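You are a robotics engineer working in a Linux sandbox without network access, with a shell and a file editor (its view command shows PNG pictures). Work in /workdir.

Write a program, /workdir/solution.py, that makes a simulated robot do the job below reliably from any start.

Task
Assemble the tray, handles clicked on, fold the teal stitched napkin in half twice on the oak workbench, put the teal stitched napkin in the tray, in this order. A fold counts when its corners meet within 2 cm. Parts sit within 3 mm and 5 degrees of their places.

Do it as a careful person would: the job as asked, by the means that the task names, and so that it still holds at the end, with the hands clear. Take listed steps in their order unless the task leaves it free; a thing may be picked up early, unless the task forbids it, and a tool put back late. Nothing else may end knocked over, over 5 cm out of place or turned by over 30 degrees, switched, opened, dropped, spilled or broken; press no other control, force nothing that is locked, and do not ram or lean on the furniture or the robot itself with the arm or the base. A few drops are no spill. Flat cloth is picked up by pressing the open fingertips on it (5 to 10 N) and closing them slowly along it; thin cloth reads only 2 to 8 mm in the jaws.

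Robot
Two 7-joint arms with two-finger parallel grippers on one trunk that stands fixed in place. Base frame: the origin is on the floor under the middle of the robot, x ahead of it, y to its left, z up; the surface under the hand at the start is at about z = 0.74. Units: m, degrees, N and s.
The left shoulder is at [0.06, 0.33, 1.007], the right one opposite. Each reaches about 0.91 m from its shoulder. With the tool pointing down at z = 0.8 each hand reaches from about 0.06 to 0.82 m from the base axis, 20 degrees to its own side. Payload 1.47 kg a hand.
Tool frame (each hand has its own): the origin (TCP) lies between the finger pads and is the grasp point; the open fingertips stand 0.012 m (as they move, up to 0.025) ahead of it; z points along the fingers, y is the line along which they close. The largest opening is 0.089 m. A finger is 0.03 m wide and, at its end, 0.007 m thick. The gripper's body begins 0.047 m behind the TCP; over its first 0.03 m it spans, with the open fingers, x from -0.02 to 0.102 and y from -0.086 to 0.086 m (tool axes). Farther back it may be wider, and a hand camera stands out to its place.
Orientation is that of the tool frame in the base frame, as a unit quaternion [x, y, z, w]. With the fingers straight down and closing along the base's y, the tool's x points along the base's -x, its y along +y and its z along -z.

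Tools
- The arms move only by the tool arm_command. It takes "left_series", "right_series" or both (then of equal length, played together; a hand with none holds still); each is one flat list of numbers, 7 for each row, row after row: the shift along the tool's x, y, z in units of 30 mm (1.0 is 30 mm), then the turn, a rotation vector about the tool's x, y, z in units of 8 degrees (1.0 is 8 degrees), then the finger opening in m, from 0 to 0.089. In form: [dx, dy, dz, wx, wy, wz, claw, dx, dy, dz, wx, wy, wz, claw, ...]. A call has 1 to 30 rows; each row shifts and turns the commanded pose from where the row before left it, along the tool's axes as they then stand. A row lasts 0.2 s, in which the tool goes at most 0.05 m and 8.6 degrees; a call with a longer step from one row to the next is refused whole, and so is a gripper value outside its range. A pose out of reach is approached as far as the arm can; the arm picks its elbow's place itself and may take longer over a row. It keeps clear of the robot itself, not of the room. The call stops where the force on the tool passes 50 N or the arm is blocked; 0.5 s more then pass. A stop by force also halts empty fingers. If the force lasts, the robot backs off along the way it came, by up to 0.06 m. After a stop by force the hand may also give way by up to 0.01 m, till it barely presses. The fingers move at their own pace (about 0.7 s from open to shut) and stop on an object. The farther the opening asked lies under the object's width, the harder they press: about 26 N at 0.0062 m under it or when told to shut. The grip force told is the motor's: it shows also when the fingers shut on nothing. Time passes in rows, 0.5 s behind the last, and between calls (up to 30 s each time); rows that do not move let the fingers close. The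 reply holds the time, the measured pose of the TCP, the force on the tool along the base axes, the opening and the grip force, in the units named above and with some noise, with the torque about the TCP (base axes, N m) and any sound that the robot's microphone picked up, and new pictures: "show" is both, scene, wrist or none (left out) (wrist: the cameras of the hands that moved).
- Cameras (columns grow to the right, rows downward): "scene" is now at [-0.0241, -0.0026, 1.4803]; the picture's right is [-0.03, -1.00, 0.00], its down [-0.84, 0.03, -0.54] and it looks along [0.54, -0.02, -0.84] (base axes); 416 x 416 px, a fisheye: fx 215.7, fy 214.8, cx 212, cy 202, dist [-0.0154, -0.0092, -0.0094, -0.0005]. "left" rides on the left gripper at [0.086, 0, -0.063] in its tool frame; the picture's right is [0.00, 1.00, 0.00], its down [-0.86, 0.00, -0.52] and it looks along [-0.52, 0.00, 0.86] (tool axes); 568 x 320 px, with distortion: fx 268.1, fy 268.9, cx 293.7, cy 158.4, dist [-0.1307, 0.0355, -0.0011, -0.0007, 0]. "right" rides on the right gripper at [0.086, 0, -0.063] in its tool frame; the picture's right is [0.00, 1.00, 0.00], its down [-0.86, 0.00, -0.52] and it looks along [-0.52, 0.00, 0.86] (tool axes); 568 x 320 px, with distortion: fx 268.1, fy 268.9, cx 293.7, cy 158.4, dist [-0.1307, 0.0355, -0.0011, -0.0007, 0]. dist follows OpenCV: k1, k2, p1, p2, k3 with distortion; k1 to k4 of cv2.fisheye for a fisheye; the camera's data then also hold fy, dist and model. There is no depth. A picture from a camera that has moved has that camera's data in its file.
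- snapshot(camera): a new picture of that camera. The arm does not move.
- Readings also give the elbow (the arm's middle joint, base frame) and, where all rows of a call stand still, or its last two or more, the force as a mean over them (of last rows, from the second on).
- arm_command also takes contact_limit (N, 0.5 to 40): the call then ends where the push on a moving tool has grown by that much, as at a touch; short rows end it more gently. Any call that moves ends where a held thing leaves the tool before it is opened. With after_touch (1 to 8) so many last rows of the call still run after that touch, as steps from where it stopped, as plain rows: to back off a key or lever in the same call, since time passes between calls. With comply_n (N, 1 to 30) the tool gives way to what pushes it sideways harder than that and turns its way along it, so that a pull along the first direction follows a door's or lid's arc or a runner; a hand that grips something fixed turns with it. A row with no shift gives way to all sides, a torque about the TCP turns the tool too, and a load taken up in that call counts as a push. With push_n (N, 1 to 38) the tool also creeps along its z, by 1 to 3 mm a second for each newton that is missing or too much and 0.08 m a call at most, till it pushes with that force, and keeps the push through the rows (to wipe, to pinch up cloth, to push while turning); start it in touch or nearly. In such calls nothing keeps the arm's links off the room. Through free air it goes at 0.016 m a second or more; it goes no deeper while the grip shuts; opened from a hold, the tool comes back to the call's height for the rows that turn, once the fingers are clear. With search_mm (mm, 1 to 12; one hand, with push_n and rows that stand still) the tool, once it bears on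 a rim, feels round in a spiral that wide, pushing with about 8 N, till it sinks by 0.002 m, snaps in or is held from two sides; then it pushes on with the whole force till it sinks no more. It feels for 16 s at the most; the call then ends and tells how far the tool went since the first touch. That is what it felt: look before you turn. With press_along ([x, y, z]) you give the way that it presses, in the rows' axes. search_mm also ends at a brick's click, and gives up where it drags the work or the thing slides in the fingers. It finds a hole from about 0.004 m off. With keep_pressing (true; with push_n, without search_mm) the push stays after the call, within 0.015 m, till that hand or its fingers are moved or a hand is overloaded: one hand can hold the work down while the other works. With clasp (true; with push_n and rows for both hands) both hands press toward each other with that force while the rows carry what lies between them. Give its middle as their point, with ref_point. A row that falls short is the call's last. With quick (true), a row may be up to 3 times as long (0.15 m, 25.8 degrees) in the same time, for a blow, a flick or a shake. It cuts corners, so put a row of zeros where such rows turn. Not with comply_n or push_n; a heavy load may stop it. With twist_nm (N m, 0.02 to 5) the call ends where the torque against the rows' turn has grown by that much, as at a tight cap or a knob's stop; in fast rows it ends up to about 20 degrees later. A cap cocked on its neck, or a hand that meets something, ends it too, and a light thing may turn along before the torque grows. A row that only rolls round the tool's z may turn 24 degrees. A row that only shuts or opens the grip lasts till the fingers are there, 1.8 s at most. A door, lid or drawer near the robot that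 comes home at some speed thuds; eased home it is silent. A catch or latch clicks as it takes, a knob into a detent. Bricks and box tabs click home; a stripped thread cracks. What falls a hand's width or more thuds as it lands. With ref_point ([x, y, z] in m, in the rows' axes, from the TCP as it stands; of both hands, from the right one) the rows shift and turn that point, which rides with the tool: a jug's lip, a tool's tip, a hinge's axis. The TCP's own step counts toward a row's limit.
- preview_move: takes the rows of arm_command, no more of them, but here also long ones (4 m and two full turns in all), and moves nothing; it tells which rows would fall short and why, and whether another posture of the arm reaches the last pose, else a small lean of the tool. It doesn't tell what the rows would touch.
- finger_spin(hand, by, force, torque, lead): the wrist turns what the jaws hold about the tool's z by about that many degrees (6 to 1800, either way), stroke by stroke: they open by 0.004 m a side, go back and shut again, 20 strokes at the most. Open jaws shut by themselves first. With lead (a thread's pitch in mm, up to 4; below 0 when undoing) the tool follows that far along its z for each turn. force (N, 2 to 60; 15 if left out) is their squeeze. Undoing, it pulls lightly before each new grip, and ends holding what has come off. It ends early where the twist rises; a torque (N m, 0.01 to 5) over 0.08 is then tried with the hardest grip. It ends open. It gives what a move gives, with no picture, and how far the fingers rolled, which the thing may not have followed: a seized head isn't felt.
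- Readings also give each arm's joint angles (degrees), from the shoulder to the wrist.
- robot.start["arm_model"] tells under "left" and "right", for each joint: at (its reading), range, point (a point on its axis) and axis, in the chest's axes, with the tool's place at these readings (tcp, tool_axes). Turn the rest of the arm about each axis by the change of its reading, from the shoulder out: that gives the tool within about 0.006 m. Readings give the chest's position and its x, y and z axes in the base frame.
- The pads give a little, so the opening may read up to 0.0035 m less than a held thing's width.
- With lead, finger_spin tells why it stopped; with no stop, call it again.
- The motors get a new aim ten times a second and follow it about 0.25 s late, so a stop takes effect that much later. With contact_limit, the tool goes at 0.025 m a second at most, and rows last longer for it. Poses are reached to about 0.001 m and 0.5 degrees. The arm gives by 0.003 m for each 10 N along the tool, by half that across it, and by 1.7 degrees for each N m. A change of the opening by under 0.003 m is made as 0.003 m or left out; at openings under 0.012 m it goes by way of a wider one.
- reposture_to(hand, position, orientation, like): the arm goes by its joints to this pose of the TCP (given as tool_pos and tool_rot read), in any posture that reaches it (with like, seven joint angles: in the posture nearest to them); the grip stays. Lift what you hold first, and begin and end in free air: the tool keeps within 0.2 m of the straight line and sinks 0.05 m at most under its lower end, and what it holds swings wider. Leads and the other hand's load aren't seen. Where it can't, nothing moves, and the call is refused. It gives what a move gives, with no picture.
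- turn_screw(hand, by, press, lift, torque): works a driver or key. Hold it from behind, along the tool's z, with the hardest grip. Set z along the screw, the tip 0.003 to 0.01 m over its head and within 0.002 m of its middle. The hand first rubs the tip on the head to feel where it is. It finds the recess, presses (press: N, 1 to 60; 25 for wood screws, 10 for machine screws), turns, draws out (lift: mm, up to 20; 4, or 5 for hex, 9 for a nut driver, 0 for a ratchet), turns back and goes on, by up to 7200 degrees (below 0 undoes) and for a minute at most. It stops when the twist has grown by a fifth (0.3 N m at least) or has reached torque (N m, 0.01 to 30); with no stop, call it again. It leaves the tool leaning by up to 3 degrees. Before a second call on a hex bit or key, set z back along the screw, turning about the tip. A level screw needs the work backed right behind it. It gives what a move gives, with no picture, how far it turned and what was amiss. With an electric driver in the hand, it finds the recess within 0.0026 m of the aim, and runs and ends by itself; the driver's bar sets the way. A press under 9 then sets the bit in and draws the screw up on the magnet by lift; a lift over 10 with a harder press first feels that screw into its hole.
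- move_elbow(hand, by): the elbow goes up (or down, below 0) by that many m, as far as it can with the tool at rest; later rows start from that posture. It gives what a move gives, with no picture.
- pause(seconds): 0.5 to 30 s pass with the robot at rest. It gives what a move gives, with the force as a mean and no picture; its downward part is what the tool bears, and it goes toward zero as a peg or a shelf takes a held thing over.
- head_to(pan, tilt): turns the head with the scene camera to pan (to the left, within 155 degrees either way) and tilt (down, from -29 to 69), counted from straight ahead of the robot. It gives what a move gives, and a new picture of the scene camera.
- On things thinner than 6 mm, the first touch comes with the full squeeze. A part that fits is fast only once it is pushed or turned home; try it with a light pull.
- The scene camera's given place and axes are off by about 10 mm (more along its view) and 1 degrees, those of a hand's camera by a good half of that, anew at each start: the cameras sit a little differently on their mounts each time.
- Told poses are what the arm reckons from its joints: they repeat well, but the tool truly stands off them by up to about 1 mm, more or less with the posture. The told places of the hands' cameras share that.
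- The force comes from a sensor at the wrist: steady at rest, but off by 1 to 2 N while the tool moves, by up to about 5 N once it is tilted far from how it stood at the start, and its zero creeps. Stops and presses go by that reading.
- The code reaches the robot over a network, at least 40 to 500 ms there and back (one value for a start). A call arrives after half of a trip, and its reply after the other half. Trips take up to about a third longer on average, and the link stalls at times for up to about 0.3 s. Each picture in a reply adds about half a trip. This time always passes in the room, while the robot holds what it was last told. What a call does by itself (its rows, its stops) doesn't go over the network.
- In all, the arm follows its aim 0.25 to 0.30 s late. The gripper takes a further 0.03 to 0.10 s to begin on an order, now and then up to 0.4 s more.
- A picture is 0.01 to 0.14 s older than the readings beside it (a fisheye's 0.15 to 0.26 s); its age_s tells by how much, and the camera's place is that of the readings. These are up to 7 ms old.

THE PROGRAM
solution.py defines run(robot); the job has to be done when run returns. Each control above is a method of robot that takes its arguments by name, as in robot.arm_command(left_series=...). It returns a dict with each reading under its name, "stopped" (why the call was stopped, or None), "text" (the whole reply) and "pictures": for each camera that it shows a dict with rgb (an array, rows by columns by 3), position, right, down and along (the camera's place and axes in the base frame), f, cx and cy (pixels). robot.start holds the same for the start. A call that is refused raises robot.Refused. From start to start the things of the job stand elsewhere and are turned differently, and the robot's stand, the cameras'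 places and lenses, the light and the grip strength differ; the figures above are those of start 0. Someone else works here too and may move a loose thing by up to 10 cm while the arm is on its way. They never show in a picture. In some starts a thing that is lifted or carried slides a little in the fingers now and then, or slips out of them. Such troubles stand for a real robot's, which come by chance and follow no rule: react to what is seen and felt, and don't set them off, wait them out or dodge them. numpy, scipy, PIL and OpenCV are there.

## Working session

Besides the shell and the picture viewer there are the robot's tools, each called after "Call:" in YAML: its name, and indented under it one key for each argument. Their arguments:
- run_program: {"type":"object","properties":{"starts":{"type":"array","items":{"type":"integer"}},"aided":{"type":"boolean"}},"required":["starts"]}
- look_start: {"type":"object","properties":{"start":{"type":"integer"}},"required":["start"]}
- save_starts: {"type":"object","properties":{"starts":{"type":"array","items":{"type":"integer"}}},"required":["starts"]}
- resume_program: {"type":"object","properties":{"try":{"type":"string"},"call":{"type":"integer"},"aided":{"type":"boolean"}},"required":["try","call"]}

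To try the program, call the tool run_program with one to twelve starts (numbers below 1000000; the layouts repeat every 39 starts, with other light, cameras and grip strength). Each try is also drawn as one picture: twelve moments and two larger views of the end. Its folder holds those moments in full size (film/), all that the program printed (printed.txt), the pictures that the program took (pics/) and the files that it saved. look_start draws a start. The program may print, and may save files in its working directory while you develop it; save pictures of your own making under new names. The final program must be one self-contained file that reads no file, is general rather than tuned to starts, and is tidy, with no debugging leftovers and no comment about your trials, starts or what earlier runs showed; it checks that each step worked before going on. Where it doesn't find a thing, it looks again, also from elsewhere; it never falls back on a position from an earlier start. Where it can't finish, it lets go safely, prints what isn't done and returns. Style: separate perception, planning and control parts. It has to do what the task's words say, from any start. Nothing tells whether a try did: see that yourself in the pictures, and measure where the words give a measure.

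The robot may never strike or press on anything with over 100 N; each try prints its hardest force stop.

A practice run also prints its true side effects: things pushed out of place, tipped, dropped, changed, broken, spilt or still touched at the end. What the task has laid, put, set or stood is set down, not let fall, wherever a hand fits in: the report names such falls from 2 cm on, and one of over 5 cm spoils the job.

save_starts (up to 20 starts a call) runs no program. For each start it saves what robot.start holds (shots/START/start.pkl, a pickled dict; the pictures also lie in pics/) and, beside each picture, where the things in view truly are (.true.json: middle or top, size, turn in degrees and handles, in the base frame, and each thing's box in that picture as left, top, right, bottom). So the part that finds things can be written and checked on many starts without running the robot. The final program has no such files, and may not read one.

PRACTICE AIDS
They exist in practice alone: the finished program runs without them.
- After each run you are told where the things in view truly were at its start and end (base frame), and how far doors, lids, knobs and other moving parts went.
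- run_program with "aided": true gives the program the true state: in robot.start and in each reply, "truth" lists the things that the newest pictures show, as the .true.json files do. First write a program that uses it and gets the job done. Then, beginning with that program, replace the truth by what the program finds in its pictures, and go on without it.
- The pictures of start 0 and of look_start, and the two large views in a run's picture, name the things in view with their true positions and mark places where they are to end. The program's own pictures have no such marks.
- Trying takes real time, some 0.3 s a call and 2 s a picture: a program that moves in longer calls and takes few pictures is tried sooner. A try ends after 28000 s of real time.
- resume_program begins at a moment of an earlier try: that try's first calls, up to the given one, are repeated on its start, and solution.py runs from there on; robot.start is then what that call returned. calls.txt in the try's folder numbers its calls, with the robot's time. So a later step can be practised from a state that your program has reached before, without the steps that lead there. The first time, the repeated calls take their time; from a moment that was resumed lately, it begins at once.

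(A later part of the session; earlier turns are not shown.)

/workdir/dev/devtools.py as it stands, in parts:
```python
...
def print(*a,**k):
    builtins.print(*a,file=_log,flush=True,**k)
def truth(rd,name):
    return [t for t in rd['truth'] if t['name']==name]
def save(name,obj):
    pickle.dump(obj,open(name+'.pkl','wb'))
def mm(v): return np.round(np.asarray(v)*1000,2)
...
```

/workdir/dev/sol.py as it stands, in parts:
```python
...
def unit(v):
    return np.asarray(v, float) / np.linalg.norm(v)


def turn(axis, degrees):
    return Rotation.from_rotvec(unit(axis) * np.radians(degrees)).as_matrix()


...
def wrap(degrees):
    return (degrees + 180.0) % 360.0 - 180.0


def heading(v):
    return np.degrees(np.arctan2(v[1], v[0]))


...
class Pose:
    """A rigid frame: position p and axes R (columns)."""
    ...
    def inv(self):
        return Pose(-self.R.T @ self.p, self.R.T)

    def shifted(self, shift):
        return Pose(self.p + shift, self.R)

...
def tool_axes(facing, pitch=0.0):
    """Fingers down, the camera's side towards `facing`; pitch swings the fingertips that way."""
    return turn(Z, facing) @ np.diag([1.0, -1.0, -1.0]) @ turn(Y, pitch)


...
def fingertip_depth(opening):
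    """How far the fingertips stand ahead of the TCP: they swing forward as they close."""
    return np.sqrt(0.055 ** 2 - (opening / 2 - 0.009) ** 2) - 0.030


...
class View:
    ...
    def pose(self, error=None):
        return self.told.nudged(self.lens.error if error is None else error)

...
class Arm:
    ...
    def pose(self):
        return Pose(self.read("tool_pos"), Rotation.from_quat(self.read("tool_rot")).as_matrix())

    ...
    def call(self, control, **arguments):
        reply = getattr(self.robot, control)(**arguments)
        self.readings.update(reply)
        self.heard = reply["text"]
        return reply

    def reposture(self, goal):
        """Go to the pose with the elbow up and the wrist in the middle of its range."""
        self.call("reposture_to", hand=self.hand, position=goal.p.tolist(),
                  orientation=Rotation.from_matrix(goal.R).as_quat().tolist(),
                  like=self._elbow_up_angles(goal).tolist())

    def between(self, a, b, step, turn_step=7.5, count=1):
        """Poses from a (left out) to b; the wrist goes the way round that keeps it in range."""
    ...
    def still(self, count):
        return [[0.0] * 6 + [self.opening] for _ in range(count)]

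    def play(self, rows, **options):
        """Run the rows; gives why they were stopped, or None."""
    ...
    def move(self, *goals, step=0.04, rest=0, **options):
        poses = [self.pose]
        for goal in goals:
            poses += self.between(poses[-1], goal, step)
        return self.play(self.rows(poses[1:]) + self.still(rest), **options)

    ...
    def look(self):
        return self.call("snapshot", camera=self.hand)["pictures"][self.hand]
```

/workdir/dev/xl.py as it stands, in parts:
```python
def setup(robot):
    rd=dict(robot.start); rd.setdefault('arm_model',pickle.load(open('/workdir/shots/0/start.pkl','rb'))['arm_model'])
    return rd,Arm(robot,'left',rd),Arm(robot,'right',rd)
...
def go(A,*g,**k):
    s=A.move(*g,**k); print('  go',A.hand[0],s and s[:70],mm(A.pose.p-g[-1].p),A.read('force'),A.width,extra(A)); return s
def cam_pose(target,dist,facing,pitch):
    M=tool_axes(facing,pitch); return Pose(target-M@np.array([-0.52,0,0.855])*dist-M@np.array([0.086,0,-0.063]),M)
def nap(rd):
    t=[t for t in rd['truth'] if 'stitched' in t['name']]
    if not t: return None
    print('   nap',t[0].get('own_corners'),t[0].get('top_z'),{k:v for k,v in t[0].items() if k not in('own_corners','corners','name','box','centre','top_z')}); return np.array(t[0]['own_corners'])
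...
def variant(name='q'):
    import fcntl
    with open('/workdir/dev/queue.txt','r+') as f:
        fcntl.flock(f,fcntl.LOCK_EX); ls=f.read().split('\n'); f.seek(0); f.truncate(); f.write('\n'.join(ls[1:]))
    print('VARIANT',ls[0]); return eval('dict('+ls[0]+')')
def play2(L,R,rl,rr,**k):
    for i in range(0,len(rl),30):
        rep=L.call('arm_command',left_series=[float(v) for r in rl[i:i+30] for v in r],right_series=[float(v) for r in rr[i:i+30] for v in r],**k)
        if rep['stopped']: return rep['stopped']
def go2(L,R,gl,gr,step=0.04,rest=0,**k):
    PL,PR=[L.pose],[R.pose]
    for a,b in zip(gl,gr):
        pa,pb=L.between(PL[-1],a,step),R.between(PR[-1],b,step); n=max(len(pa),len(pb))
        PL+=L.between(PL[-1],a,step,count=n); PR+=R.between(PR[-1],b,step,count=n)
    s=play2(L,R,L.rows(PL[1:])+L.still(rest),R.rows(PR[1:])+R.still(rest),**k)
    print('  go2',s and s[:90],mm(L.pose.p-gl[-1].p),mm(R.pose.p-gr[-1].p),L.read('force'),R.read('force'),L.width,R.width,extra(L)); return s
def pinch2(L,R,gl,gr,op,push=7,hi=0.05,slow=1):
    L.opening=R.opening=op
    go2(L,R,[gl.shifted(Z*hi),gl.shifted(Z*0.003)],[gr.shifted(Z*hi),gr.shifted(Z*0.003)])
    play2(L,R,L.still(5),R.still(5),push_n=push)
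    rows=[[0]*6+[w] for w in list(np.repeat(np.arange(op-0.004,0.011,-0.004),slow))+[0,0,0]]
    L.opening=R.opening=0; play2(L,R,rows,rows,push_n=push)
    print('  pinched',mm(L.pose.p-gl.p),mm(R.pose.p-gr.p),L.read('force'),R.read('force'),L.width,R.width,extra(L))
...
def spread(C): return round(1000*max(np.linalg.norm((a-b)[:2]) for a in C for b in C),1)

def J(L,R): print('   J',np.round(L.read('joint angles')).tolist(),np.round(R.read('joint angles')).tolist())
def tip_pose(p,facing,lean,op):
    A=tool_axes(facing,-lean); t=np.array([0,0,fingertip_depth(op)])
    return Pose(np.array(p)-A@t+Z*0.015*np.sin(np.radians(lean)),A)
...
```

```bash
cd /workdir && cat dev/build.sh dev/devtools.py dev/xl.py dev/logs.sh dev/multi.sh dev/pk.py; cat dev/x_n6.py
```

```text
#!/bin/bash
# usage: build.sh [experiment.py]
cd /workdir
if [ -z "$1" ]; then cat src/*.py > solution.py; else cat src/*.py dev/devtools.py dev/xl.py "$@" > solution.py; fi
cat src/*.py > dev/sol.py
python3 -m py_compile solution.py

# ---- development only ----
import builtins, pickle, time, os
_log=open('log.txt','w')
def print(*a,**k):
    builtins.print(*a,file=_log,flush=True,**k)
def truth(rd,name):
    return [t for t in rd['truth'] if t['name']==name]
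def save(name,obj):
    pickle.dump(obj,open(name+'.pkl','wb'))
def mm(v): return np.round(np.asarray(v)*1000,2)
def dg(v): return np.round(np.degrees(v),2)
def setup(robot):
    rd=dict(robot.start); rd.setdefault('arm_model',pickle.load(open('/workdir/shots/0/start.pkl','rb'))['arm_model'])
    return rd,Arm(robot,'left',rd),Arm(robot,'right',rd)
def extra(A):
    return [l[:150] for l in A.heard.split('\n') if 'reach' in l or not l.startswith(('right','left','clock','stopped','chest','head'))]
def go(A,*g,**k):
    s=A.move(*g,**k); print('  go',A.hand[0],s and s[:70],mm(A.pose.p-g[-1].p),A.read('force'),A.width,extra(A)); return s
def cam_pose(target,dist,facing,pitch):
    M=tool_axes(facing,pitch); return Pose(target-M@np.array([-0.52,0,0.855])*dist-M@np.array([0.086,0,-0.063]),M)
def nap(rd):
    t=[t for t in rd['truth'] if 'stitched' in t['name']]
    if not t: return None
    print('   nap',t[0].get('own_corners'),t[0].get('top_z'),{k:v for k,v in t[0].items() if k not in('own_corners','corners','name','box','centre','top_z')}); return np.array(t[0]['own_corners'])
def pinch(A,p,facing,op=0.04,push=7,pitch=0):
    A.opening=op
    g=Pose([p[0],p[1],0.742+fingertip_depth(op)],tool_axes(facing,pitch))
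    go(A,g.shifted(Z*0.05)); go(A,g.shifted(Z*0.004))
    A.play(A.still(5),push_n=push); print('  pushed',mm(A.pose.p),A.read('force'),extra(A))
    rows=[[0]*6+[w] for w in list(np.arange(op-0.004,0.011,-0.004))+[0,0,0]]
    A.opening=0; A.play(rows,push_n=push); print('  pinched',mm(A.pose.p),A.read('force'),A.width,A.read('finger_force'),extra(A))
def variant(name='q'):
    import fcntl
    with open('/workdir/dev/queue.txt','r+') as f:
        fcntl.flock(f,fcntl.LOCK_EX); ls=f.read().split('\n'); f.seek(0); f.truncate(); f.write('\n'.join(ls[1:]))
    print('VARIANT',ls[0]); return eval('dict('+ls[0]+')')
def play2(L,R,rl,rr,**k):
    for i in range(0,len(rl),30):
        rep=L.call('arm_command',left_series=[float(v) for r in rl[i:i+30] for v in r],right_series=[float(v) for r in rr[i:i+30] for v in r],**k)
        if rep['stopped']: return rep['stopped']
def go2(L,R,gl,gr,step=0.04,rest=0,**k):
    PL,PR=[L.pose],[R.pose]
    for a,b in zip(gl,gr):
        pa,pb=L.between(PL[-1],a,step),R.between(PR[-1],b,step); n=max(len(pa),len(pb))
        PL+=L.between(PL[-1],a,step,count=n); PR+=R.between(PR[-1],b,step,count=n)
    s=play2(L,R,L.rows(PL[1:])+L.still(rest),R.rows(PR[1:])+R.still(rest),**k)
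    print('  go2',s and s[:90],mm(L.pose.p-gl[-1].p),mm(R.pose.p-gr[-1].p),L.read('force'),R.read('force'),L.width,R.width,extra(L)); return s
def pinch2(L,R,gl,gr,op,push=7,hi=0.05,slow=1):
    L.opening=R.opening=op
    go2(L,R,[gl.shifted(Z*hi),gl.shifted(Z*0.003)],[gr.shifted(Z*hi),gr.shifted(Z*0.003)])
    play2(L,R,L.still(5),R.still(5),push_n=push)
    rows=[[0]*6+[w] for w in list(np.repeat(np.arange(op-0.004,0.011,-0.004),slow))+[0,0,0]]
    L.opening=R.opening=0; play2(L,R,rows,rows,push_n=push)
    print('  pinched',mm(L.pose.p-gl.p),mm(R.pose.p-gr.p),L.read('force'),R.read('force'),L.width,R.width,extra(L))
def lay_path(p,d,length,lean,top=0.012,extra_=0.02,zend=0.004):
    # p: tool pose at the pinch
    tipp=p([0,0,0.0245]); ax=np.cross(Z,d)
    def at(s,z,l): return p.shifted(d*s+Z*z).turned(ax,l,tipp+d*s+Z*z)
    up=[at(0,length+top,0)]
    dn=[at(0.02,length-0.008,0),at(0.02+length*0.6,length*0.45,lean*0.5),at(0.02+length,0.018,lean),at(0.02+length+extra_,zend+0.01*np.sin(np.radians(lean)),lean)]
    return up,dn
def spread(C): return round(1000*max(np.linalg.norm((a-b)[:2]) for a in C for b in C),1)

def J(L,R): print('   J',np.round(L.read('joint angles')).tolist(),np.round(R.read('joint angles')).tolist())
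def tip_pose(p,facing,lean,op):
    A=tool_axes(facing,-lean); t=np.array([0,0,fingertip_depth(op)])
    return Pose(np.array(p)-A@t+Z*0.015*np.sin(np.radians(lean)),A)
def lay2(L,R,F0,F1,length,lean,z=0.0,carry=0.02):
    # F0: frame of the pinch line (x = lay direction) now, F1: where the fold edge is to end
    rel=[F0.inv()@A.pose for A in(L,R)]
    def at(s,h,l): return (F1@Pose([s,0,h+z],turn(Y,l)))
    up=F0.shifted(Z*(length+carry+z))
    go2(L,R,[up@rel[0]],[up@rel[1]],step=0.02)
    s0=-length-0.035
    st=at(s0,length+carry,0); go2(L,R,[st@rel[0]],[st@rel[1]],step=0.02,rest=5); J(L,R)
    path=[at(s0,length+0.008,0),at(s0+0.02,length-0.008,0),at(s0+0.02+0.6*length,0.45*length,lean/2),at(-0.015,0.018,lean),at(0,0.008+0.01*np.sin(np.radians(lean)),lean)]
    go2(L,R,[p@rel[0] for p in path],[p@rel[1] for p in path],step=0.015,rest=1); J(L,R)
    L.opening=R.opening=0.03; play2(L,R,L.still(4),R.still(4))
    out=F1.R[:,0]*0.025+Z*0.06
    go2(L,R,[L.pose.shifted(out)],[R.pose.shifted(out)])
#!/bin/bash
cd /workdir; n=$(ls -d runs/*/ | tail -1 | cut -c6-8)
for d in runs/${n}_*; do echo == $d; grep -E "${1:-.}" $d/log.txt | cut -c1-${2:-200}; done
#!/bin/bash
# multi.sh scale names... : one row per run of the latest batch
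cd /workdir; n=$(ls -d runs/*/ | tail -1 | cut -c6-8); s=$1; shift; i=0; fs=""
for d in runs/${n}_*; do python3 dev/pk.py $d $# $s "$@"; cp dev/v.png dev/t$i.png; fs="$fs dev/t$i.png"; i=$((i+1)); done
python3 -c "
import cv2,numpy as np,sys;cv2.imwrite('dev/v.png',np.vstack([cv2.imread(f) for f in sys.argv[1:]]))" $fs
import sys,pickle,cv2,numpy as np,glob
# pk.py dir cols scale names...   (scene pictures are cropped to the middle)
d=sys.argv[1]; d=sorted(glob.glob('/workdir/runs/*/'))[-1] if d=='-' else d
cols=int(sys.argv[2]); s=float(sys.argv[3]); ims=[]
for n in sys.argv[4:]:
    p=pickle.load(open(f'{d}/{n}.pkl','rb')); im=p['rgb'][:,:,::-1]
    if im.shape[0]==416: im=cv2.resize(im[110:270,66:350],(568,320),interpolation=cv2.INTER_CUBIC)
    im=cv2.resize(np.clip(im*1.25,0,255).astype(np.uint8),None,fx=s,fy=s,interpolation=cv2.INTER_AREA if s<1 else cv2.INTER_CUBIC); cv2.putText(im,n,(4,14),0,0.5,(0,255,255),1); ims.append(im)
while len(ims)%cols: ims.append(ims[0]*0)
cv2.imwrite('/workdir/dev/v.png',np.vstack([np.hstack(ims[r:r+cols]) for r in range(0,len(ims),cols)]))
def run(robot):
    rd,L,R=setup(robot); v=dict(op=0.05,b=0.02,op2=0.05,op3=0.045,lean=20,push=9,ten=0.003,ze=0.010,sh1=0.003,sh2=0.003,slow=1,l2=8,in3=0.018); v.update(variant())
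    PL,PR=Pose([0.52,0.42,0.95],tool_axes(0)),Pose([0.52,-0.3,0.95],tool_axes(0))
    L.reposture(PL); R.reposture(PR)
    L.call('head_to',pan=10,tilt=55); C=nap(rd); T=np.array(truth(rd,'tray')[0]['top'])
    def top(n,c,A=L): A.opening=0.089; A.move(cam_pose(c,0.22,0,10).shifted(X*0.02),rest=2); save(n,A.look()); return nap(rd)
    o=np.argsort(-C[:,0]); fl,fr=sorted(o[:2],key=lambda i:-C[i,1]); nl,nr=sorted(o[2:],key=lambda i:-C[i,1]); I=[fl,nl,fr,nr]
    def axes(C):
        d=unit((C[fl]+C[fr]-C[nl]-C[nr])*[1,1,0]); return Pose(C.mean(0)*[1,1,0]+Z*0.7415,turn(Z,heading(d)))
    def rel4(C,F): return np.round(F.inv()(C[I])*1000).astype(int).tolist()
    N=axes(C); goal=Pose([T[0]-0.2,T[1]+0.255,0.7415]); goal.p[0]=min(0.47,goal.p[0]+0.06)
    rel=Pose([-0.122+0.022,0,fingertip_depth(0.089)],tool_axes(0))
    go(L,(N@rel).shifted(Z*0.05),(N@rel).shifted(Z*0.003)); L.play(L.still(4),push_n=4)
    dz=L.pose.p[2]-(N@rel).p[2]
    go(L,(goal@rel).shifted(Z*dz),step=0.012,push_n=4); go(L,L.pose.shifted(Z*0.05))
    C=top('w0',goal.p); N=axes(C); op=v['op']; e=N.R[:,1]; print('S flat',rel4(C,N))
    G=[tip_pose(((C[a]+C[b])/2-s*e*v['b']-N.R[:,0]*v['sh1'])*[1,1,0]+Z*0.7415,heading(s*e),0,op) for a,b,s in((fl,nl,1),(fr,nr,-1))]
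    pinch2(L,R,*G,op,v['push'],slow=v['slow']); save('p1',L.look()); C1=nap(rd); print('S pinch',rel4(C1-C+N.p,N),L.width,R.width)
    def lay(arms,F0,F1,length,lean,ten=0):
        rel=[F0.inv()@A.pose for A in arms]; rel=[r.shifted(Y*np.sign(r.p[1])*ten) for r in rel]
        def mv(Fs,**k):
            if len(arms)==2: return go2(L,R,[F@rel[0] for F in Fs],[F@rel[1] for F in Fs],**k)
            return go(arms[0],*[F@rel[0] for F in Fs],**k)
        at=lambda s,h,l:F1@Pose([s,0,h],turn(Y,l))
        s0=-length-0.035; st=at(s0,length+0.02,0)
        mv([F0.shifted(Z*(length+0.02))]+[Pose(F0.p+t*(st.p-F0.p)*[1,1,0]+Z*(length+0.02),turn(Z,t*wrap(heading(st.R[:,0])-heading(F0.R[:,0])))@F0.R) for t in(0.25,0.5,0.75)]+[st],step=0.02,rest=5); print('S hang',rel4(nap(rd),st))
        ze=v['ze']
        mv([at(s0,length+0.008,0),at(s0+0.02,length-0.008,0),at(s0+0.02+0.6*length,0.45*length,lean/2),at(-0.015,0.02,lean),at(0,ze,lean)],step=0.015,rest=1)
        print('S laid',rel4(nap(rd),F1))
        for A in arms: A.opening=0.03
        mv([at(0.016,ze+0.003,lean)],step=0.004); mv([at(0.05,ze+0.01,lean),at(0.06,0.07,lean)],step=0.012)

    S=Pose([T[0]-0.24,np.clip(T[1]+0.16,0.05,0.12),0.7415],turn(Z,-20))
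    F1=S@Pose([0.04,0,0]); lay([L,R],N,F1,0.112,v['lean'],v['ten'])
    R.reposture(PR); C=top('w1',S.p); print('S done',rel4(C,F1),truth(rd,'teal stitched napkin')[0]['top_z'])
    print('RESULT1',[mm((C[a]-C[b])@S.R)[:2].tolist() for a,b in((fl,nl),(fr,nr))])
    e=unit((C[fl]+C[nl]-C[fr]-C[nr])*[1,1,0]); d=np.cross(e,Z); c=C.mean(0)*[1,1,0]+Z*0.7425
    F0=Pose(c+d*0.056-e*v['sh2'],turn(Z,heading(e))); op=v['op2']
    def grab(F,op,half=0.047):
        G=[tip_pose(F([0,s*half,0]),heading(s*F.R[:,1]),v['l2'],op) for s in(1,-1)]
        L.opening=R.opening=op
        L.reposture(G[0].shifted(Z*0.09+F.R[:,1]*0.01)); R.move(G[1].shifted(Z*0.07-Y*0.12)); J(L,R)
        pinch2(L,R,*G,op,v['push'],slow=v['slow']); J(L,R); print('S pinch',rel4(nap(rd)-C+F.p,F),L.width,R.width); save('p2',L.look())
    grab(F0,op); F1=Pose([T[0]-0.17,0.03,0.7435]); lay([L,R],F0,F1,0.108,v['lean'],0.002)
    R.move(R.pose.shifted(-Y*0.1)); R.reposture(PR)
    C=top('w2',F1([-0.04,0,0])); print('RESULT2',spread(C),rel4(C,F1))
    F0=Pose(np.r_[C[:,0].mean()+0.115-v['in3'],F1.p[1],0.745]); grab(F0,v['op3']); F1=Pose([T[0]-0.17,-0.05,0.7435]); lay([L,R],F0,F1,0.095,v['lean'],0.002)
    R.move(R.pose.shifted(-Y*0.1)); R.reposture(PR)
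    C=top('w3',F1([-0.04,0,0])); print('RESULT3',spread(C),rel4(C,F1))
```

```bash
cd /workdir && cat > dev/x_n7.py <<'EOF'
def run(robot):
    rd,L,R=setup(robot); v=dict(op=0.055,b=0.02,op2=0.05,op3=0.045,lean=20,push=9,ten=0.003,ze=0.010,sh1=0.0015,sh2=0.002,slow=2,l2=8,in3=0.018,two=1,off=0.0,tp=4,two3=0,off3=0.0); v.update(variant())
    PL,PR=Pose([0.52,0.42,0.95],tool_axes(0)),Pose([0.52,-0.3,0.95],tool_axes(0))
    L.reposture(PL); R.reposture(PR)
    L.call('head_to',pan=10,tilt=55); C=nap(rd); T=np.array(truth(rd,'tray')[0]['top'])
    def top(n,c,A=L): A.opening=0.089; A.move(cam_pose(c,0.22,0,10).shifted(X*0.02),rest=2); save(n,A.look()); return nap(rd)
    o=np.argsort(-C[:,0]); fl,fr=sorted(o[:2],key=lambda i:-C[i,1]); nl,nr=sorted(o[2:],key=lambda i:-C[i,1]); I=[fl,nl,fr,nr]
    def axes(C):
        d=unit((C[fl]+C[fr]-C[nl]-C[nr])*[1,1,0]); return Pose(C.mean(0)*[1,1,0]+Z*0.7415,turn(Z,heading(d)))
    def rel4(C,F): return np.round(F.inv()(C[I])*1000).astype(int).tolist()
    N=axes(C); goal=Pose([T[0]-0.2,T[1]+0.255,0.7415]); goal.p[0]=min(0.47,goal.p[0]+0.06)
    rel=Pose([-0.122+0.022,0,fingertip_depth(0.089)],tool_axes(0))
    go(L,(N@rel).shifted(Z*0.05),(N@rel).shifted(Z*0.003)); L.play(L.still(4),push_n=4)
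    dz=L.pose.p[2]-(N@rel).p[2]
    go(L,(goal@rel).shifted(Z*dz),step=0.012,push_n=4); go(L,L.pose.shifted(Z*0.05))
    C=top('w0',goal.p); N=axes(C); op=v['op']; e=N.R[:,1]; print('S flat',rel4(C,N))
    G=[tip_pose(((C[a]+C[b])/2-s*e*v['b']-N.R[:,0]*v['sh1'])*[1,1,0]+Z*0.7415,heading(s*e),0,op) for a,b,s in((fl,nl,1),(fr,nr,-1))]
    pinch2(L,R,*G,op,v['push'],slow=v['slow']); C1=nap(rd); print('S pinch',rel4(C1-C+N.p,N),L.width,R.width)
    def lay(arms,F0,F1,length,lean,ten=0,over=0.02):
        rel=[F0.inv()@A.pose for A in arms]; rel=[r.shifted(Y*np.sign(r.p[1])*ten) for r in rel]
        def mv(Fs,**k):
            if len(arms)==2: return go2(L,R,[F@rel[0] for F in Fs],[F@rel[1] for F in Fs],**k)
            return go(arms[0],*[F@rel[0] for F in Fs],**k)
        at=lambda s,h,l:F1@Pose([s,0,h],turn(Y,l))
        s0=-length-0.035; st=at(s0,length+over,0)
        mv([F0.shifted(Z*(length+over))]+[Pose(F0.p+t*(st.p-F0.p)*[1,1,0]+Z*(length+over),turn(Z,t*wrap(heading(st.R[:,0])-heading(F0.R[:,0])))@F0.R) for t in(0.25,0.5,0.75)]+[st],step=0.02,rest=5); print('S hang',rel4(nap(rd),st))
        ze=v['ze']
        mv([at(s0,length+0.008,0),at(s0+0.02,length-0.008,0),at(s0+0.02+0.6*length,0.45*length,lean/2),at(-0.015,0.02,lean),at(0,ze,lean)],step=0.015,rest=1)
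        print('S laid',rel4(nap(rd),F1))
        for A in arms: A.opening=0.03
        mv([at(0.016,ze+0.003,lean)],step=0.004); mv([at(0.05,ze+0.01,lean),at(0.06,0.07,lean)],step=0.012)
    F1=Pose([0.455,T[1]+0.255,0.7415]); lay([L,R],N,F1,0.112,v['lean'],v['ten'])
    R.reposture(PR); C=top('w1',F1([-0.05,0,0])); print('S done',rel4(C,F1),truth(rd,'teal stitched napkin')[0]['top_z'])
    print('RESULT1',[mm((C[a]-C[b]))[:2].tolist() for a,b in((fl,nl),(fr,nr))])
    def strip(C):
        e=unit((C[fl]+C[nl]-C[fr]-C[nr])*[1,1,0]); d=np.cross(e,Z); c=C.mean(0)*[1,1,0]+Z*0.7425
        return Pose(c+d*0.058,turn(Z,heading(e)))
    F0=strip(C)      # x: along the strip, y: towards the open edge
    if v['two']:
        rel=Pose([0,0,fingertip_depth(0.089)],tool_axes(-90)); L.opening=0.089
        go(L,(F0@rel).shifted(Z*0.05),(F0@rel).shifted(Z*0.003)); L.play(L.still(4),push_n=v['tp'])
        dz=L.pose.p[2]-(F0@rel).p[2]; goal=Pose([0.44,T[1]+0.215,0.7425])
        ps=L.between(L.pose,(goal@rel).shifted(Z*dz),0.01,turn_step=4); L.play(L.rows(ps),push_n=v['tp']); go(L,L.pose.shifted(Z*0.05))
        C=top('w1b',goal.p); print('RESULT1b',[mm((C[a]-C[b]))[:2].tolist() for a,b in((fl,nl),(fr,nr))],rel4(C,goal))
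        F0=strip(C)
    def grab(F,op,two,off,half=0.047):
        if two:
            G=[tip_pose(F([0,s*half,0]),heading(s*F.R[:,1]),v['l2'],op) for s in(1,-1)]
            L.opening=R.opening=op
            L.move(G[0].shifted(Z*0.06+F.R[:,1]*0.01)); R.move(G[1].shifted(Z*0.07-Y*0.12)); J(L,R)
            pinch2(L,R,*G,op,v['push'],slow=v['slow']); J(L,R)
        else:
            A=L; A.opening=op; g=tip_pose(F([0,off,0]),heading(F.R[:,1]) if abs(heading(F.R[:,1]))<100 else heading(-F.R[:,1]),0,op)
            go(A,g.shifted(Z*0.05),g.shifted(Z*0.003)); A.play(A.still(5),push_n=v['push'])
            rows=[[0]*6+[w] for w in list(np.repeat(np.arange(op-0.004,0.011,-0.004),v['slow']))+[0,0,0]]
            A.opening=0; A.play(rows,push_n=v['push'])
        print('S pinch',rel4(nap(rd)-C+F.p,F),L.width,R.width); return [L,R] if two else [L]
    F0=F0.shifted(-F0.R[:,0]*v['sh2']); arms=grab(F0,v['op2'],v['two'],v['off'])
    F1=Pose([0.47,T[1]+0.215,0.7435]); lay(arms,F0,F1,0.108,v['lean'],0.002 if v['two'] else 0)
    if v['two']: R.move(R.pose.shifted(-Y*0.1)); R.reposture(PR)
    C=top('w2',F1([-0.04,0,0])); print('RESULT2',spread(C),rel4(C,F1),truth(rd,'teal stitched napkin')[0]['top_z'])
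    F0=Pose(np.r_[C[:,0].mean()+0.115-v['in3'],C[:,1].mean()-0.058,0.745]); arms=grab(F0,v['op3'],v['two3'],v['off3']); F1=Pose([0.47,T[1]+0.215,0.7435]); lay(arms,F0,F1,0.095,v['lean'],0.002 if v['two3'] else 0)
    if v['two3']: R.move(R.pose.shifted(-Y*0.1)); R.reposture(PR)
    C=top('w3',F1([-0.04,0,0])); print('RESULT3',spread(C),rel4(C,F1),truth(rd,'teal stitched napkin')[0]['top_z'])
EOF
printf 'two=1,two3=1\ntwo=1,two3=0\ntwo=0,off=0.012,off3=0.012\ntwo=0,off=0.0\n' > dev/queue.txt; dev/build.sh dev/x_n7.py
```

```text
(no output)
```

Call:
run_program:
  starts: [0,1,2,4]
  aided: true

```text
start 0: the program ran to its end; ended at 141 s after 47 calls; force stops 0; side effects: none; picture: runs/021_start0/film.png
truly, at the start (base frame, m): notched tray side middle [0.588, -0.17, 0.767], turned 0.0 degrees; plain tray side middle [0.588, -0.216, 0.763], turned 0.0 degrees; notched tray side middle [0.588, -0.262, 0.767], turned 0.0 degrees; plain tray side middle [0.588, -0.308, 0.763], turned 0.0 degrees; brass handle middle [0.738, -0.337, 0.744], turned -130.0 degrees; brass handle middle [0.463, -0.348, 0.748], turned -152.0 degrees; teal stitched napkin middle [0.542, 0.271, 0.741], its own corners [[0.634, 0.118, 0.741], [0.694, 0.354, 0.742], [0.456, 0.418, 0.741], [0.395, 0.182, 0.743]], 100% lying open; oak workbench top [0.598, -0.34, 0.74], turned -90.0 degrees; tray top [0.588, -0.025, 0.754], turned -90.0 degrees; tray parts board middle [0.588, -0.16, 0.751], turned -90.0 degrees; napkin tray middle [0.588, -0.025, 0.75], turned -90.0 degrees
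truly, at the end (base frame, m): notched tray side middle [0.588, -0.17, 0.767], turned 0.0 degrees; plain tray side middle [0.588, -0.216, 0.763], turned 0.0 degrees; notched tray side middle [0.588, -0.262, 0.767], turned 0.0 degrees; plain tray side middle [0.588, -0.308, 0.763], turned 0.0 degrees; brass handle middle [0.463, -0.348, 0.748], turned -152.0 degrees; teal stitched napkin middle [0.444, 0.204, 0.745], its own corners [[0.367, 0.237, 0.741], [0.387, 0.201, 0.741], [0.38, 0.255, 0.741], [0.388, 0.266, 0.743]], 28% lying open; oak workbench top [0.598, -0.34, 0.74], turned -90.0 degrees; tray top [0.588, -0.025, 0.754], turned -90.0 degrees; tray parts board middle [0.588, -0.16, 0.751], turned -90.0 degrees; napkin tray middle [0.588, -0.025, 0.75], turned -90.0 degrees

start 1: the program ran to its end; ended at 125 s after 37 calls; force stops 0; side effects: none; picture: runs/021_start1/film.png
truly, at the start (base frame, m): notched tray side middle [0.588, -0.17, 0.767], turned 0.0 degrees; plain tray side middle [0.588, -0.216, 0.763], turned 0.0 degrees; notched tray side middle [0.588, -0.262, 0.767], turned 0.0 degrees; plain tray side middle [0.588, -0.308, 0.763], turned 0.0 degrees; brass handle middle [0.636, -0.119, 0.758], turned -125.0 degrees; brass handle middle [0.58, -0.384, 0.75], turned 47.0 degrees; teal stitched napkin middle [0.62, 0.289, 0.741], its own corners [[0.699, 0.128, 0.741], [0.779, 0.359, 0.742], [0.547, 0.443, 0.741], [0.467, 0.212, 0.743]], 100% lying open; oak workbench top [0.598, -0.34, 0.74], turned -90.0 degrees; tray top [0.588, -0.025, 0.754], turned -90.0 degrees; napkin tray middle [0.588, -0.025, 0.75], turned -90.0 degrees
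truly, at the end (base frame, m): notched tray side middle [0.588, -0.17, 0.767], turned 0.0 degrees; plain tray side middle [0.588, -0.216, 0.763], turned 0.0 degrees; notched tray side middle [0.588, -0.262, 0.767], turned 0.0 degrees; plain tray side middle [0.588, -0.308, 0.763], turned 0.0 degrees; brass handle middle [0.636, -0.119, 0.758], turned -125.0 degrees; brass handle middle [0.58, -0.384, 0.75], turned 47.0 degrees; teal stitched napkin middle [0.438, 0.194, 0.745], its own corners [[0.384, 0.252, 0.742], [0.368, 0.248, 0.741], [0.398, 0.269, 0.741], [0.393, 0.254, 0.747]], 28% lying open; oak workbench top [0.598, -0.34, 0.74], turned -90.0 degrees; tray top [0.588, -0.025, 0.754], turned -90.0 degrees; tray parts board middle [0.588, -0.16, 0.751], turned -90.0 degrees; napkin tray middle [0.588, -0.025, 0.75], turned -90.0 degrees

start 2: the program ran to its end; ended at 120 s after 37 calls; force stops 0; side effects: none; picture: runs/021_start2/film.png
truly, at the start (base frame, m): notched tray side middle [0.638, -0.27, 0.767], turned 0.0 degrees; plain tray side middle [0.638, -0.316, 0.763], turned 0.0 degrees; notched tray side middle [0.638, -0.362, 0.767], turned 0.0 degrees; plain tray side middle [0.638, -0.408, 0.763], turned 0.0 degrees; brass handle middle [0.73, -0.445, 0.75], turned 35.0 degrees; brass handle middle [0.558, -0.462, 0.75], turned 84.0 degrees; teal stitched napkin middle [0.661, 0.178, 0.741], its own corners [[0.826, 0.109, 0.741], [0.735, 0.335, 0.742], [0.505, 0.246, 0.741], [0.596, 0.019, 0.743]], 100% lying open; oak workbench top [0.648, -0.44, 0.74], turned -90.0 degrees; tray top [0.638, -0.125, 0.754], turned -90.0 degrees; napkin tray middle [0.638, -0.125, 0.75], turned -90.0 degrees
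truly, at the end (base frame, m): notched tray side middle [0.638, -0.27, 0.767], turned 0.0 degrees; plain tray side middle [0.638, -0.316, 0.763], turned 0.0 degrees; notched tray side middle [0.638, -0.362, 0.767], turned 0.0 degrees; plain tray side middle [0.638, -0.408, 0.763], turned 0.0 degrees; brass handle middle [0.558, -0.462, 0.75], turned 84.0 degrees; teal stitched napkin middle [0.446, 0.081, 0.751], its own corners [[0.414, 0.037, 0.741], [0.422, 0.142, 0.74], [0.423, 0.131, 0.743], [0.426, 0.161, 0.756]], 26% lying open; oak workbench top [0.648, -0.44, 0.74], turned -90.0 degrees; tray top [0.638, -0.125, 0.754], turned -90.0 degrees; tray parts board middle [0.638, -0.26, 0.751], turned -90.0 degrees; napkin tray middle [0.638, -0.125, 0.75], turned -90.0 degrees

start 4: the program ran to its end; ended at 156 s after 51 calls; force stops 0; side effects: none; picture: runs/021_start4/film.png
truly, at the start (base frame, m): notched tray side middle [0.588, -0.17, 0.767], turned 0.0 degrees; plain tray side middle [0.588, -0.216, 0.763], turned 0.0 degrees; notched tray side middle [0.588, -0.262, 0.767], turned 0.0 degrees; plain tray side middle [0.588, -0.308, 0.763], turned 0.0 degrees; brass handle middle [0.62, -0.43, 0.747], turned 50.0 degrees; brass handle middle [0.529, -0.4, 0.75], turned -177.0 degrees; teal stitched napkin middle [0.567, 0.287, 0.741], its own corners [[0.732, 0.219, 0.741], [0.64, 0.445, 0.742], [0.41, 0.354, 0.741], [0.503, 0.128, 0.743]], 100% lying open; oak workbench top [0.598, -0.34, 0.74], turned -90.0 degrees; tray top [0.588, -0.025, 0.754], turned -90.0 degrees; tray parts board middle [0.588, -0.16, 0.751], turned -90.0 degrees; napkin tray middle [0.588, -0.025, 0.75], turned -90.0 degrees
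truly, at the end (base frame, m): notched tray side middle [0.588, -0.17, 0.767], turned 0.0 degrees; plain tray side middle [0.588, -0.216, 0.763], turned 0.0 degrees; notched tray side middle [0.588, -0.262, 0.767], turned 0.0 degrees; plain tray side middle [0.588, -0.308, 0.763], turned 0.0 degrees; brass handle middle [0.62, -0.43, 0.747], turned 50.0 degrees; brass handle middle [0.529, -0.4, 0.75], turned -177.0 degrees; teal stitched napkin middle [0.442, 0.2, 0.747], its own corners [[0.39, 0.256, 0.745], [0.375, 0.248, 0.741], [0.401, 0.275, 0.741], [0.4, 0.266, 0.745]], 25% lying open; oak workbench top [0.598, -0.34, 0.74], turned -90.0 degrees; tray top [0.588, -0.025, 0.754], turned -90.0 degrees; tray parts board middle [0.588, -0.16, 0.751], turned -90.0 degrees; napkin tray middle [0.588, -0.025, 0.75], turned -90.0 degrees
```

```bash
cd /workdir && dev/logs.sh 'VARIANT|RESULT|^S (pinch|hang|laid)|reach' 170; dev/multi.sh 0.6 w1 w2 w3
```

```text
== runs/021_start0
VARIANT two=1,two3=0
S pinch [[-25, 1, 0], [28, 1, 0], [-26, 0, 0], [29, 1, 0]] 0.0035 0.0023
S hang [[-4, 124, -96], [-11, 123, -98], [-1, -119, -102], [-8, -117, -102]]
S laid [[-89, 125, -1], [-93, 126, -1], [-94, -119, -1], [-99, -118, 2]]
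RESULT1 [[7.0, 0.0], [6.0, -1.0]]
RESULT1b [[-1.0, -6.0], [-1.0, -6.0]] [[122, 56, -2], [123, 62, -2], [-122, 53, -2], [-121, 59, 1]]
S pinch [[-6, -6, 0], [-19, 2, 0], [15, -4, 0], [23, 1, -1]] 0.0072 0.0049
S hang [[32, 10, -132], [13, 62, -107], [-2, 35, -126], [-13, 66, -98]]
S laid [[-89, -2, -3], [-96, 52, -3], [-118, 34, -3], [-96, 62, -1]]
RESULT2 63.4 [[-89, -2, -4], [-96, 52, -3], [-117, 33, -3], [-96, 61, -1]] 0.768
S pinch [[7, -7, 1], [17, -2, 0], [17, -4, 0], [19, -3, 1]] 0.0067 0.0304
S hang [[4, 7, -100], [-14, 55, -106], [-13, 37, -116], [-21, 65, -97]]
S laid [[-83, 10, -3], [-89, 63, -3], [-103, 46, -3], [-83, 76, -1]]
RESULT3 65.0 [[-83, 11, -3], [-90, 65, -3], [-103, 47, -3], [-82, 76, -1]] 0.768
== runs/021_start1
VARIANT two=0,off=0.012,off3=0.012
S pinch [[-25, 1, 0], [28, 1, 0], [-27, 0, 0], [28, 1, 0]] 0.0041 0.0029
S hang [[-6, 122, -102], [-11, 124, -96], [-4, -122, -103], [-7, -119, -100]]
S laid [[-97, 122, -1], [-95, 123, 0], [-94, -123, -1], [-94, -121, 2]]
RESULT1 [[-1.0, -2.0], [0.0, -3.0]]
S pinch [[-21, 0, 0], [-24, 3, 0], [22, 1, 0], [23, 1, 0]] 0.0064 0.0296
S hang [[0, 59, -118], [37, 55, -93], [-8, 58, -106], [-14, 56, -100]]
S laid [[-106, 52, 2], [-61, 42, -3], [-93, 61, 5], [-90, 58, 12]]
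RESULT2 46.7 [[-107, 51, 2], [-61, 43, -3], [-94, 61, 6], [-90, 58, 12]] 0.772
S pinch [[15, -2, -4], [0, 9, -1], [18, -3, -2], [23, 0, -3]] 0.0032 0.0296
S hang [[-11, 62, -110], [7, 67, -83], [-11, 64, -94], [-13, 66, -84]]
S laid [[-101, 58, -3], [-72, 79, -3], [-85, 62, -2], [-77, 64, 3]]
RESULT3 36.6 [[-102, 58, -3], [-72, 79, -3], [-86, 62, -2], [-77, 64, 3]] 0.769
== runs/021_start2
VARIANT two=0,off=0.0
S pinch [[-25, 1, 0], [29, 1, 0], [-26, 0, 0], [30, 1, 0]] 0.0027 0.0027
S hang [[4, 125, -99], [-8, 121, -101], [2, -115, -101], [-5, -118, -101]]
S laid [[-82, 130, -1], [-96, 122, -1], [-90, -114, -1], [-92, -122, 1]]
RESULT1 [[12.0, 5.0], [2.0, 5.0]]
S pinch [[-21, 0, 0], [-22, -2, 0], [18, -2, 0], [20, -5, 0]] 0.0076 0.0296
S hang [[92, 32, -131], [28, 33, -103], [49, -45, -131], [2, 48, -107]]
S laid [[-52, 53, -3], [-77, 36, -1], [-77, -48, -3], [-91, 63, 2]]
RESULT2 111.2 [[-52, 53, -3], [-77, 35, -3], [-77, -48, -4], [-93, 62, 2]] 0.776
S pinch [[-1, -4, 0], [15, 0, 1], [15, -6, 1], [22, -1, 7]] 0.0048 0.0296
S hang [[78, 49, -118], [68, 34, -117], [68, -54, -118], [56, 60, -108]]
S laid [[-52, 49, -3], [-62, 34, -2], [-62, -54, -3], [-74, 60, 7]]
RESULT3 124.6 [[-48, 52, -4], [-47, 41, -1], [-56, -53, -3], [-44, 71, 12]] 0.771
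== runs/021_start4
VARIANT two=1,two3=1
S pinch [[-25, 1, 0], [28, 1, 0], [-26, 0, 0], [31, 1, 0]] 0.0032 0.0029
S hang [[5, 123, -98], [-10, 122, -101], [5, -116, -101], [-3, -117, -102]]
S laid [[-79, 131, -1], [-95, 125, -1], [-90, -114, -1], [-94, -119, 1]]
RESULT1 [[18.0, 6.0], [2.0, 6.0]]
RESULT1b [[7.0, -17.0], [5.0, -1.0]] [[124, 52, -2], [117, 69, -2], [-121, 56, -2], [-126, 57, 0]]
S pinch [[-12, -10, 0], [-26, 5, 0], [23, 1, 0], [30, 6, 0]] 0.0029 0.004
S hang [[7, 45, -119], [4, 69, -99], [-9, 62, -101], [-18, 66, -96]]
S laid [[-106, 40, -3], [-88, 62, -3], [-94, 61, -3], [-92, 66, 0]]
RESULT2 30.0 [[-106, 39, -3], [-88, 62, -3], [-92, 60, -2], [-91, 65, 0]] 0.766
S pinch [[16, 6, 0], [22, 11, 0], [17, -1, 0], [20, -1, 0]] 0.0061 0.004
S hang [[9, 60, -96], [17, 79, -77], [-9, 66, -83], [-23, 64, -81]]
S laid [[-93, 57, -3], [-66, 84, -3], [-78, 65, -1], [-77, 69, 2]]
RESULT3 37.5 [[-95, 58, -3], [-69, 85, -3], [-80, 66, 1], [-70, 76, 1]] 0.765
```

View /workdir/dev/v.png

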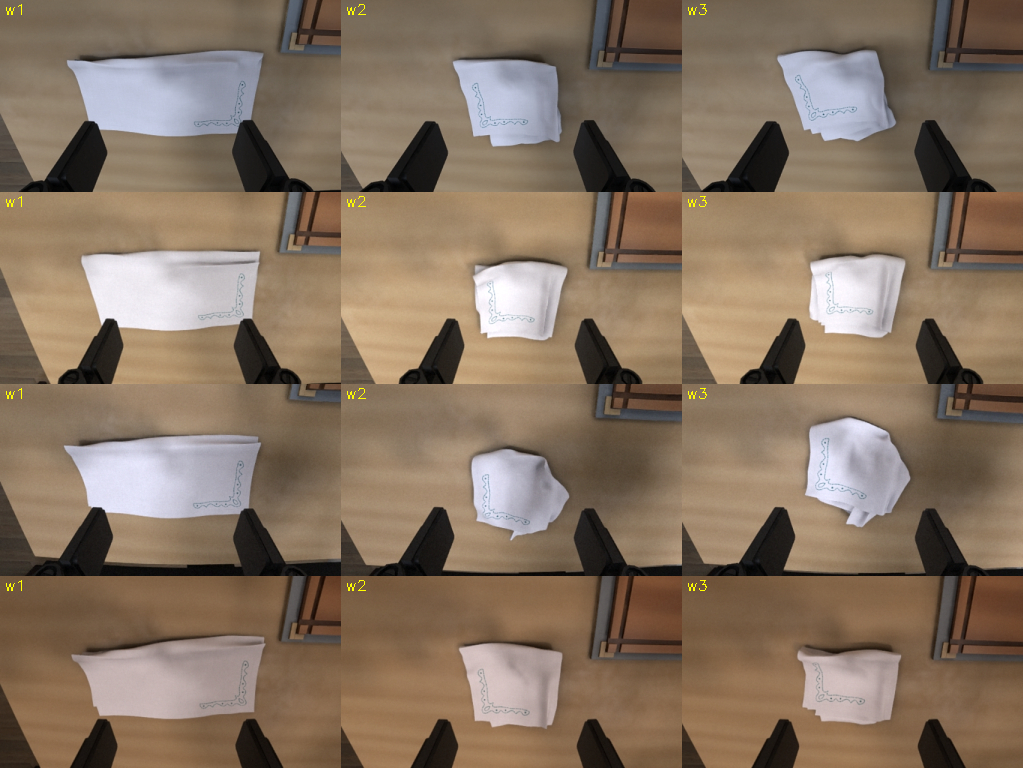

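```bash
cd /workdir && cut -c1-110 runs/021_start1/calls.txt | sed -n 12,26p; python3 dev/pk.py runs/021_start1 1 1.6 w1
```

```text
12 38.2 s arm_command
13 43.0 s arm_command
14 46.9 s arm_command
15 48.6 s arm_command
16 51.0 s arm_command
17 54.4 s reposture_to
18 58.4 s arm_command
19 58.5 s snapshot
20 60.1 s arm_command
21 61.8 s arm_command
22 73.5 s arm_command
23 79.8 s arm_command
24 83.8 s arm_command
25 85.5 s arm_command
26 87.8 s arm_command
```

View /workdir/dev/v.png

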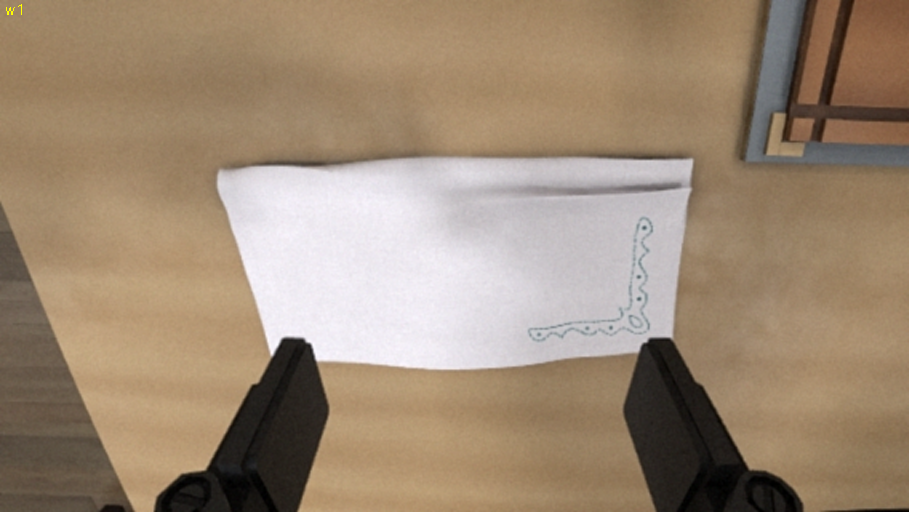

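```bash
cd /workdir && cat >> dev/xl.py <<'EOF'
class Cl:
    """cloth experiment kit"""
    def __init__(s,robot,v,I=None):
        s.rd,s.L,s.R=setup(robot); s.v=v; v.update(variant()); s.I=I
        s.PL,s.PR=Pose([0.52,0.42,0.95],tool_axes(0)),Pose([0.52,-0.3,0.95],tool_axes(0))
    def C(s):
        t=truth(s.rd,'teal stitched napkin')[0]; s.topz=t['top_z']; C=np.array(t['own_corners'])
        if s.I is None:
            o=np.argsort(-C[:,0]); fl,fr=sorted(o[:2],key=lambda i:-C[i,1]); nl,nr=sorted(o[2:],key=lambda i:-C[i,1]); s.I=[fl,nl,fr,nr]; print('I',s.I)
        return C[s.I]
    def rel(s,F,C=None): return np.round(F.inv()(s.C() if C is None else C)*1000).astype(int).tolist()
    def top(s,n,c):
        A=s.L; A.opening=0.089; A.move(cam_pose(np.array(c),0.22,0,10).shifted(X*0.02),rest=2); save(n,A.look()); return s.C()
    def mv(s,arms,goals,**k):
        if len(arms)==2: return go2(s.L,s.R,goals[0],goals[1],**k)
        return go(arms[0],*goals[0],**k)
    def play(s,arms,rows,**k):
        if len(arms)==2: return play2(s.L,s.R,rows,rows,**k)
        return arms[0].play(rows,**k)
    def pinch(s,arms,G,op,push=9,slow=2,hi=0.05):
        for A in arms: A.opening=op
        s.mv(arms,[[g.shifted(Z*hi),g.shifted(Z*0.004)] for g in G]); s.play(arms,arms[0].still(5),push_n=push)
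        for A in arms: A.opening=0
        s.play(arms,[[0]*6+[w] for w in list(np.repeat(np.arange(op-0.004,0.011,-0.004),slow))+[0,0,0]],push_n=push)
        print('S widths',[A.width for A in arms])
    def carrier(s,arms,F0,ten=0):
        rel=[F0.inv()@A.pose for A in arms]; rel=[r.shifted(Y*np.sign(r.p[1])*ten) for r in rel]
        return lambda Fs,**k: s.mv(arms,[[F@r for F in Fs] for r in rel],**k)
    def lay(s,arms,F0,F1,length,lean=20,ten=0,over=0.02,ze=0.01):
        mv=s.carrier(arms,F0,ten); at=lambda x,h,l:F1@Pose([x,0,h],turn(Y,l))
        s0=-length-0.035; st=at(s0,length+over,0)
        mv([F0.shifted(Z*(length+over))]+[Pose(F0.p+t*(st.p-F0.p)*[1,1,0]+Z*(length+over),turn(Z,t*wrap(heading(st.R[:,0])-heading(F0.R[:,0])))@F0.R) for t in(0.25,0.5,0.75)]+[st],step=0.02,rest=5); print('S hang',s.rel(st))
        mv([at(s0,length+0.008,0),at(s0+0.02,length-0.008,0),at(s0+0.02+0.6*length,0.45*length,lean/2),at(-0.015,0.02,lean),at(0,ze,lean)],step=0.015,rest=1)
        for A in arms: A.opening=0.03
        mv([at(0.016,ze+0.003,lean)],step=0.004); mv([at(0.05,ze+0.01,lean),at(0.06,0.07,lean)],step=0.012)
    def strip(s,C,w=0.058):
        e=unit((C[0]+C[1]-C[2]-C[3])*[1,1,0]); d=np.cross(e,Z); c=C.mean(0)*[1,1,0]+Z*0.7425
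        return Pose(c+d*w,turn(Z,heading(e)))
    def spin(s,F0,goal,tp=4):
        L=s.L; rel=Pose([0,0,fingertip_depth(0.089)],tool_axes(-90)); L.opening=0.089
        go(L,(F0@rel).shifted(Z*0.05),(F0@rel).shifted(Z*0.003)); L.play(L.still(4),push_n=tp)
        dz=L.pose.p[2]-(F0@rel).p[2]
        ps=L.between(L.pose,(goal@rel).shifted(Z*dz),0.01,turn_step=4); L.play(L.rows(ps),push_n=tp); go(L,L.pose.shifted(Z*0.05))
    def start(s):
        L,R=s.L,s.R; L.reposture(s.PL); R.reposture(s.PR); L.call('head_to',pan=10,tilt=55); C=s.C(); s.T=T=np.array(truth(s.rd,'tray')[0]['top'])
        N=s.flat(C); goal=Pose([min(0.47,T[0]-0.14),T[1]+0.255,0.7415])
        rel=Pose([-0.122+0.022,0,fingertip_depth(0.089)],tool_axes(0))
        go(L,(N@rel).shifted(Z*0.05),(N@rel).shifted(Z*0.003)); L.play(L.still(4),push_n=4)
        dz=L.pose.p[2]-(N@rel).p[2]
        go(L,(goal@rel).shifted(Z*dz),step=0.012,push_n=4); go(L,L.pose.shifted(Z*0.05)); return s.C()
    def flat(s,C): return Pose(C.mean(0)*[1,1,0]+Z*0.7415,turn(Z,heading(C[0]+C[2]-C[1]-C[3])))
EOF
cat > dev/x_n8.py <<'EOF'
def run(robot):
    v=dict(op=0.05,off=0.03,two=0,sh=0.002,push=9,lr=20,yl=0.042,yr=-0.042); K=Cl(robot,v,[1,2,0,3]); L,R=K.L,K.R
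    C=K.top('w1',[0.4,0.23,0.74]); F0=K.strip(C); op=v['op']
    if v['two']:
        K.spin(F0,Pose([0.44,0.19,0.7425])); C=K.top('w1',[0.44,0.19,0.74]); F0=K.strip(C); print('S spun',K.rel(F0))
        F0=F0.shifted(-F0.R[:,0]*v['sh']); arms=[L,R]
        G=[tip_pose(F0([0,v['yl'],0]),heading(F0.R[:,1]),0,op),tip_pose(F0([0,v['yr'],0]),heading(-F0.R[:,1]),v['lr'],op)]
        L.opening=R.opening=op; L.move(G[0].shifted(Z*0.06)); R.move(G[1].shifted(Z*0.07-Y*0.12))
    else:
        F0=F0.shifted(-F0.R[:,0]*v['sh']); arms=[L]; G=[tip_pose(F0([0,v['off'],0]),heading(-F0.R[:,1]),0,op)]
    K.pinch(arms,G,op,v['push']); print('S pinch',K.rel(F0,K.C()-C+F0.p)); save('p2',L.look())
    F1=Pose([0.47,0.19,0.7435]); K.lay(arms,F0,F1,0.108)
    if v['two']: R.move(R.pose.shifted(-Y*0.1)); R.reposture(K.PR)
    C=K.top('w2',F1([-0.04,0,0])); print('RESULT2',spread(C),K.rel(F1),K.topz)
EOF
printf 'off=0.03\noff=0.04\noff=0.036,op=0.065\ntwo=1\n' > dev/queue.txt; dev/build.sh dev/x_n8.py
cat > dev/last.sh <<'EOF'
#!/bin/bash
# last.sh N regex width : logs of the N latest run dirs
cd /workdir; for d in $(ls -d runs/*/ | tail -$1); do echo == $d; grep -E "${2:-.}" $d/log.txt | cut -c1-${3:-200}; done
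EOF
cat > dev/lastpic.sh <<'EOF'
#!/bin/bash
# lastpic.sh N scale names...
cd /workdir; n=$1; s=$2; shift; shift; i=0; fs=""
for d in $(ls -d runs/*/ | tail -$n); do python3 dev/pk.py $d $# $s "$@"; cp dev/v.png dev/t$i.png; fs="$fs dev/t$i.png"; i=$((i+1)); done
python3 -c "
import cv2,numpy as np,sys;cv2.imwrite('dev/v.png',np.vstack([cv2.imread(f) for f in sys.argv[1:]]))" $fs
EOF
chmod +x dev/*.sh
```

```text
(no output)
```

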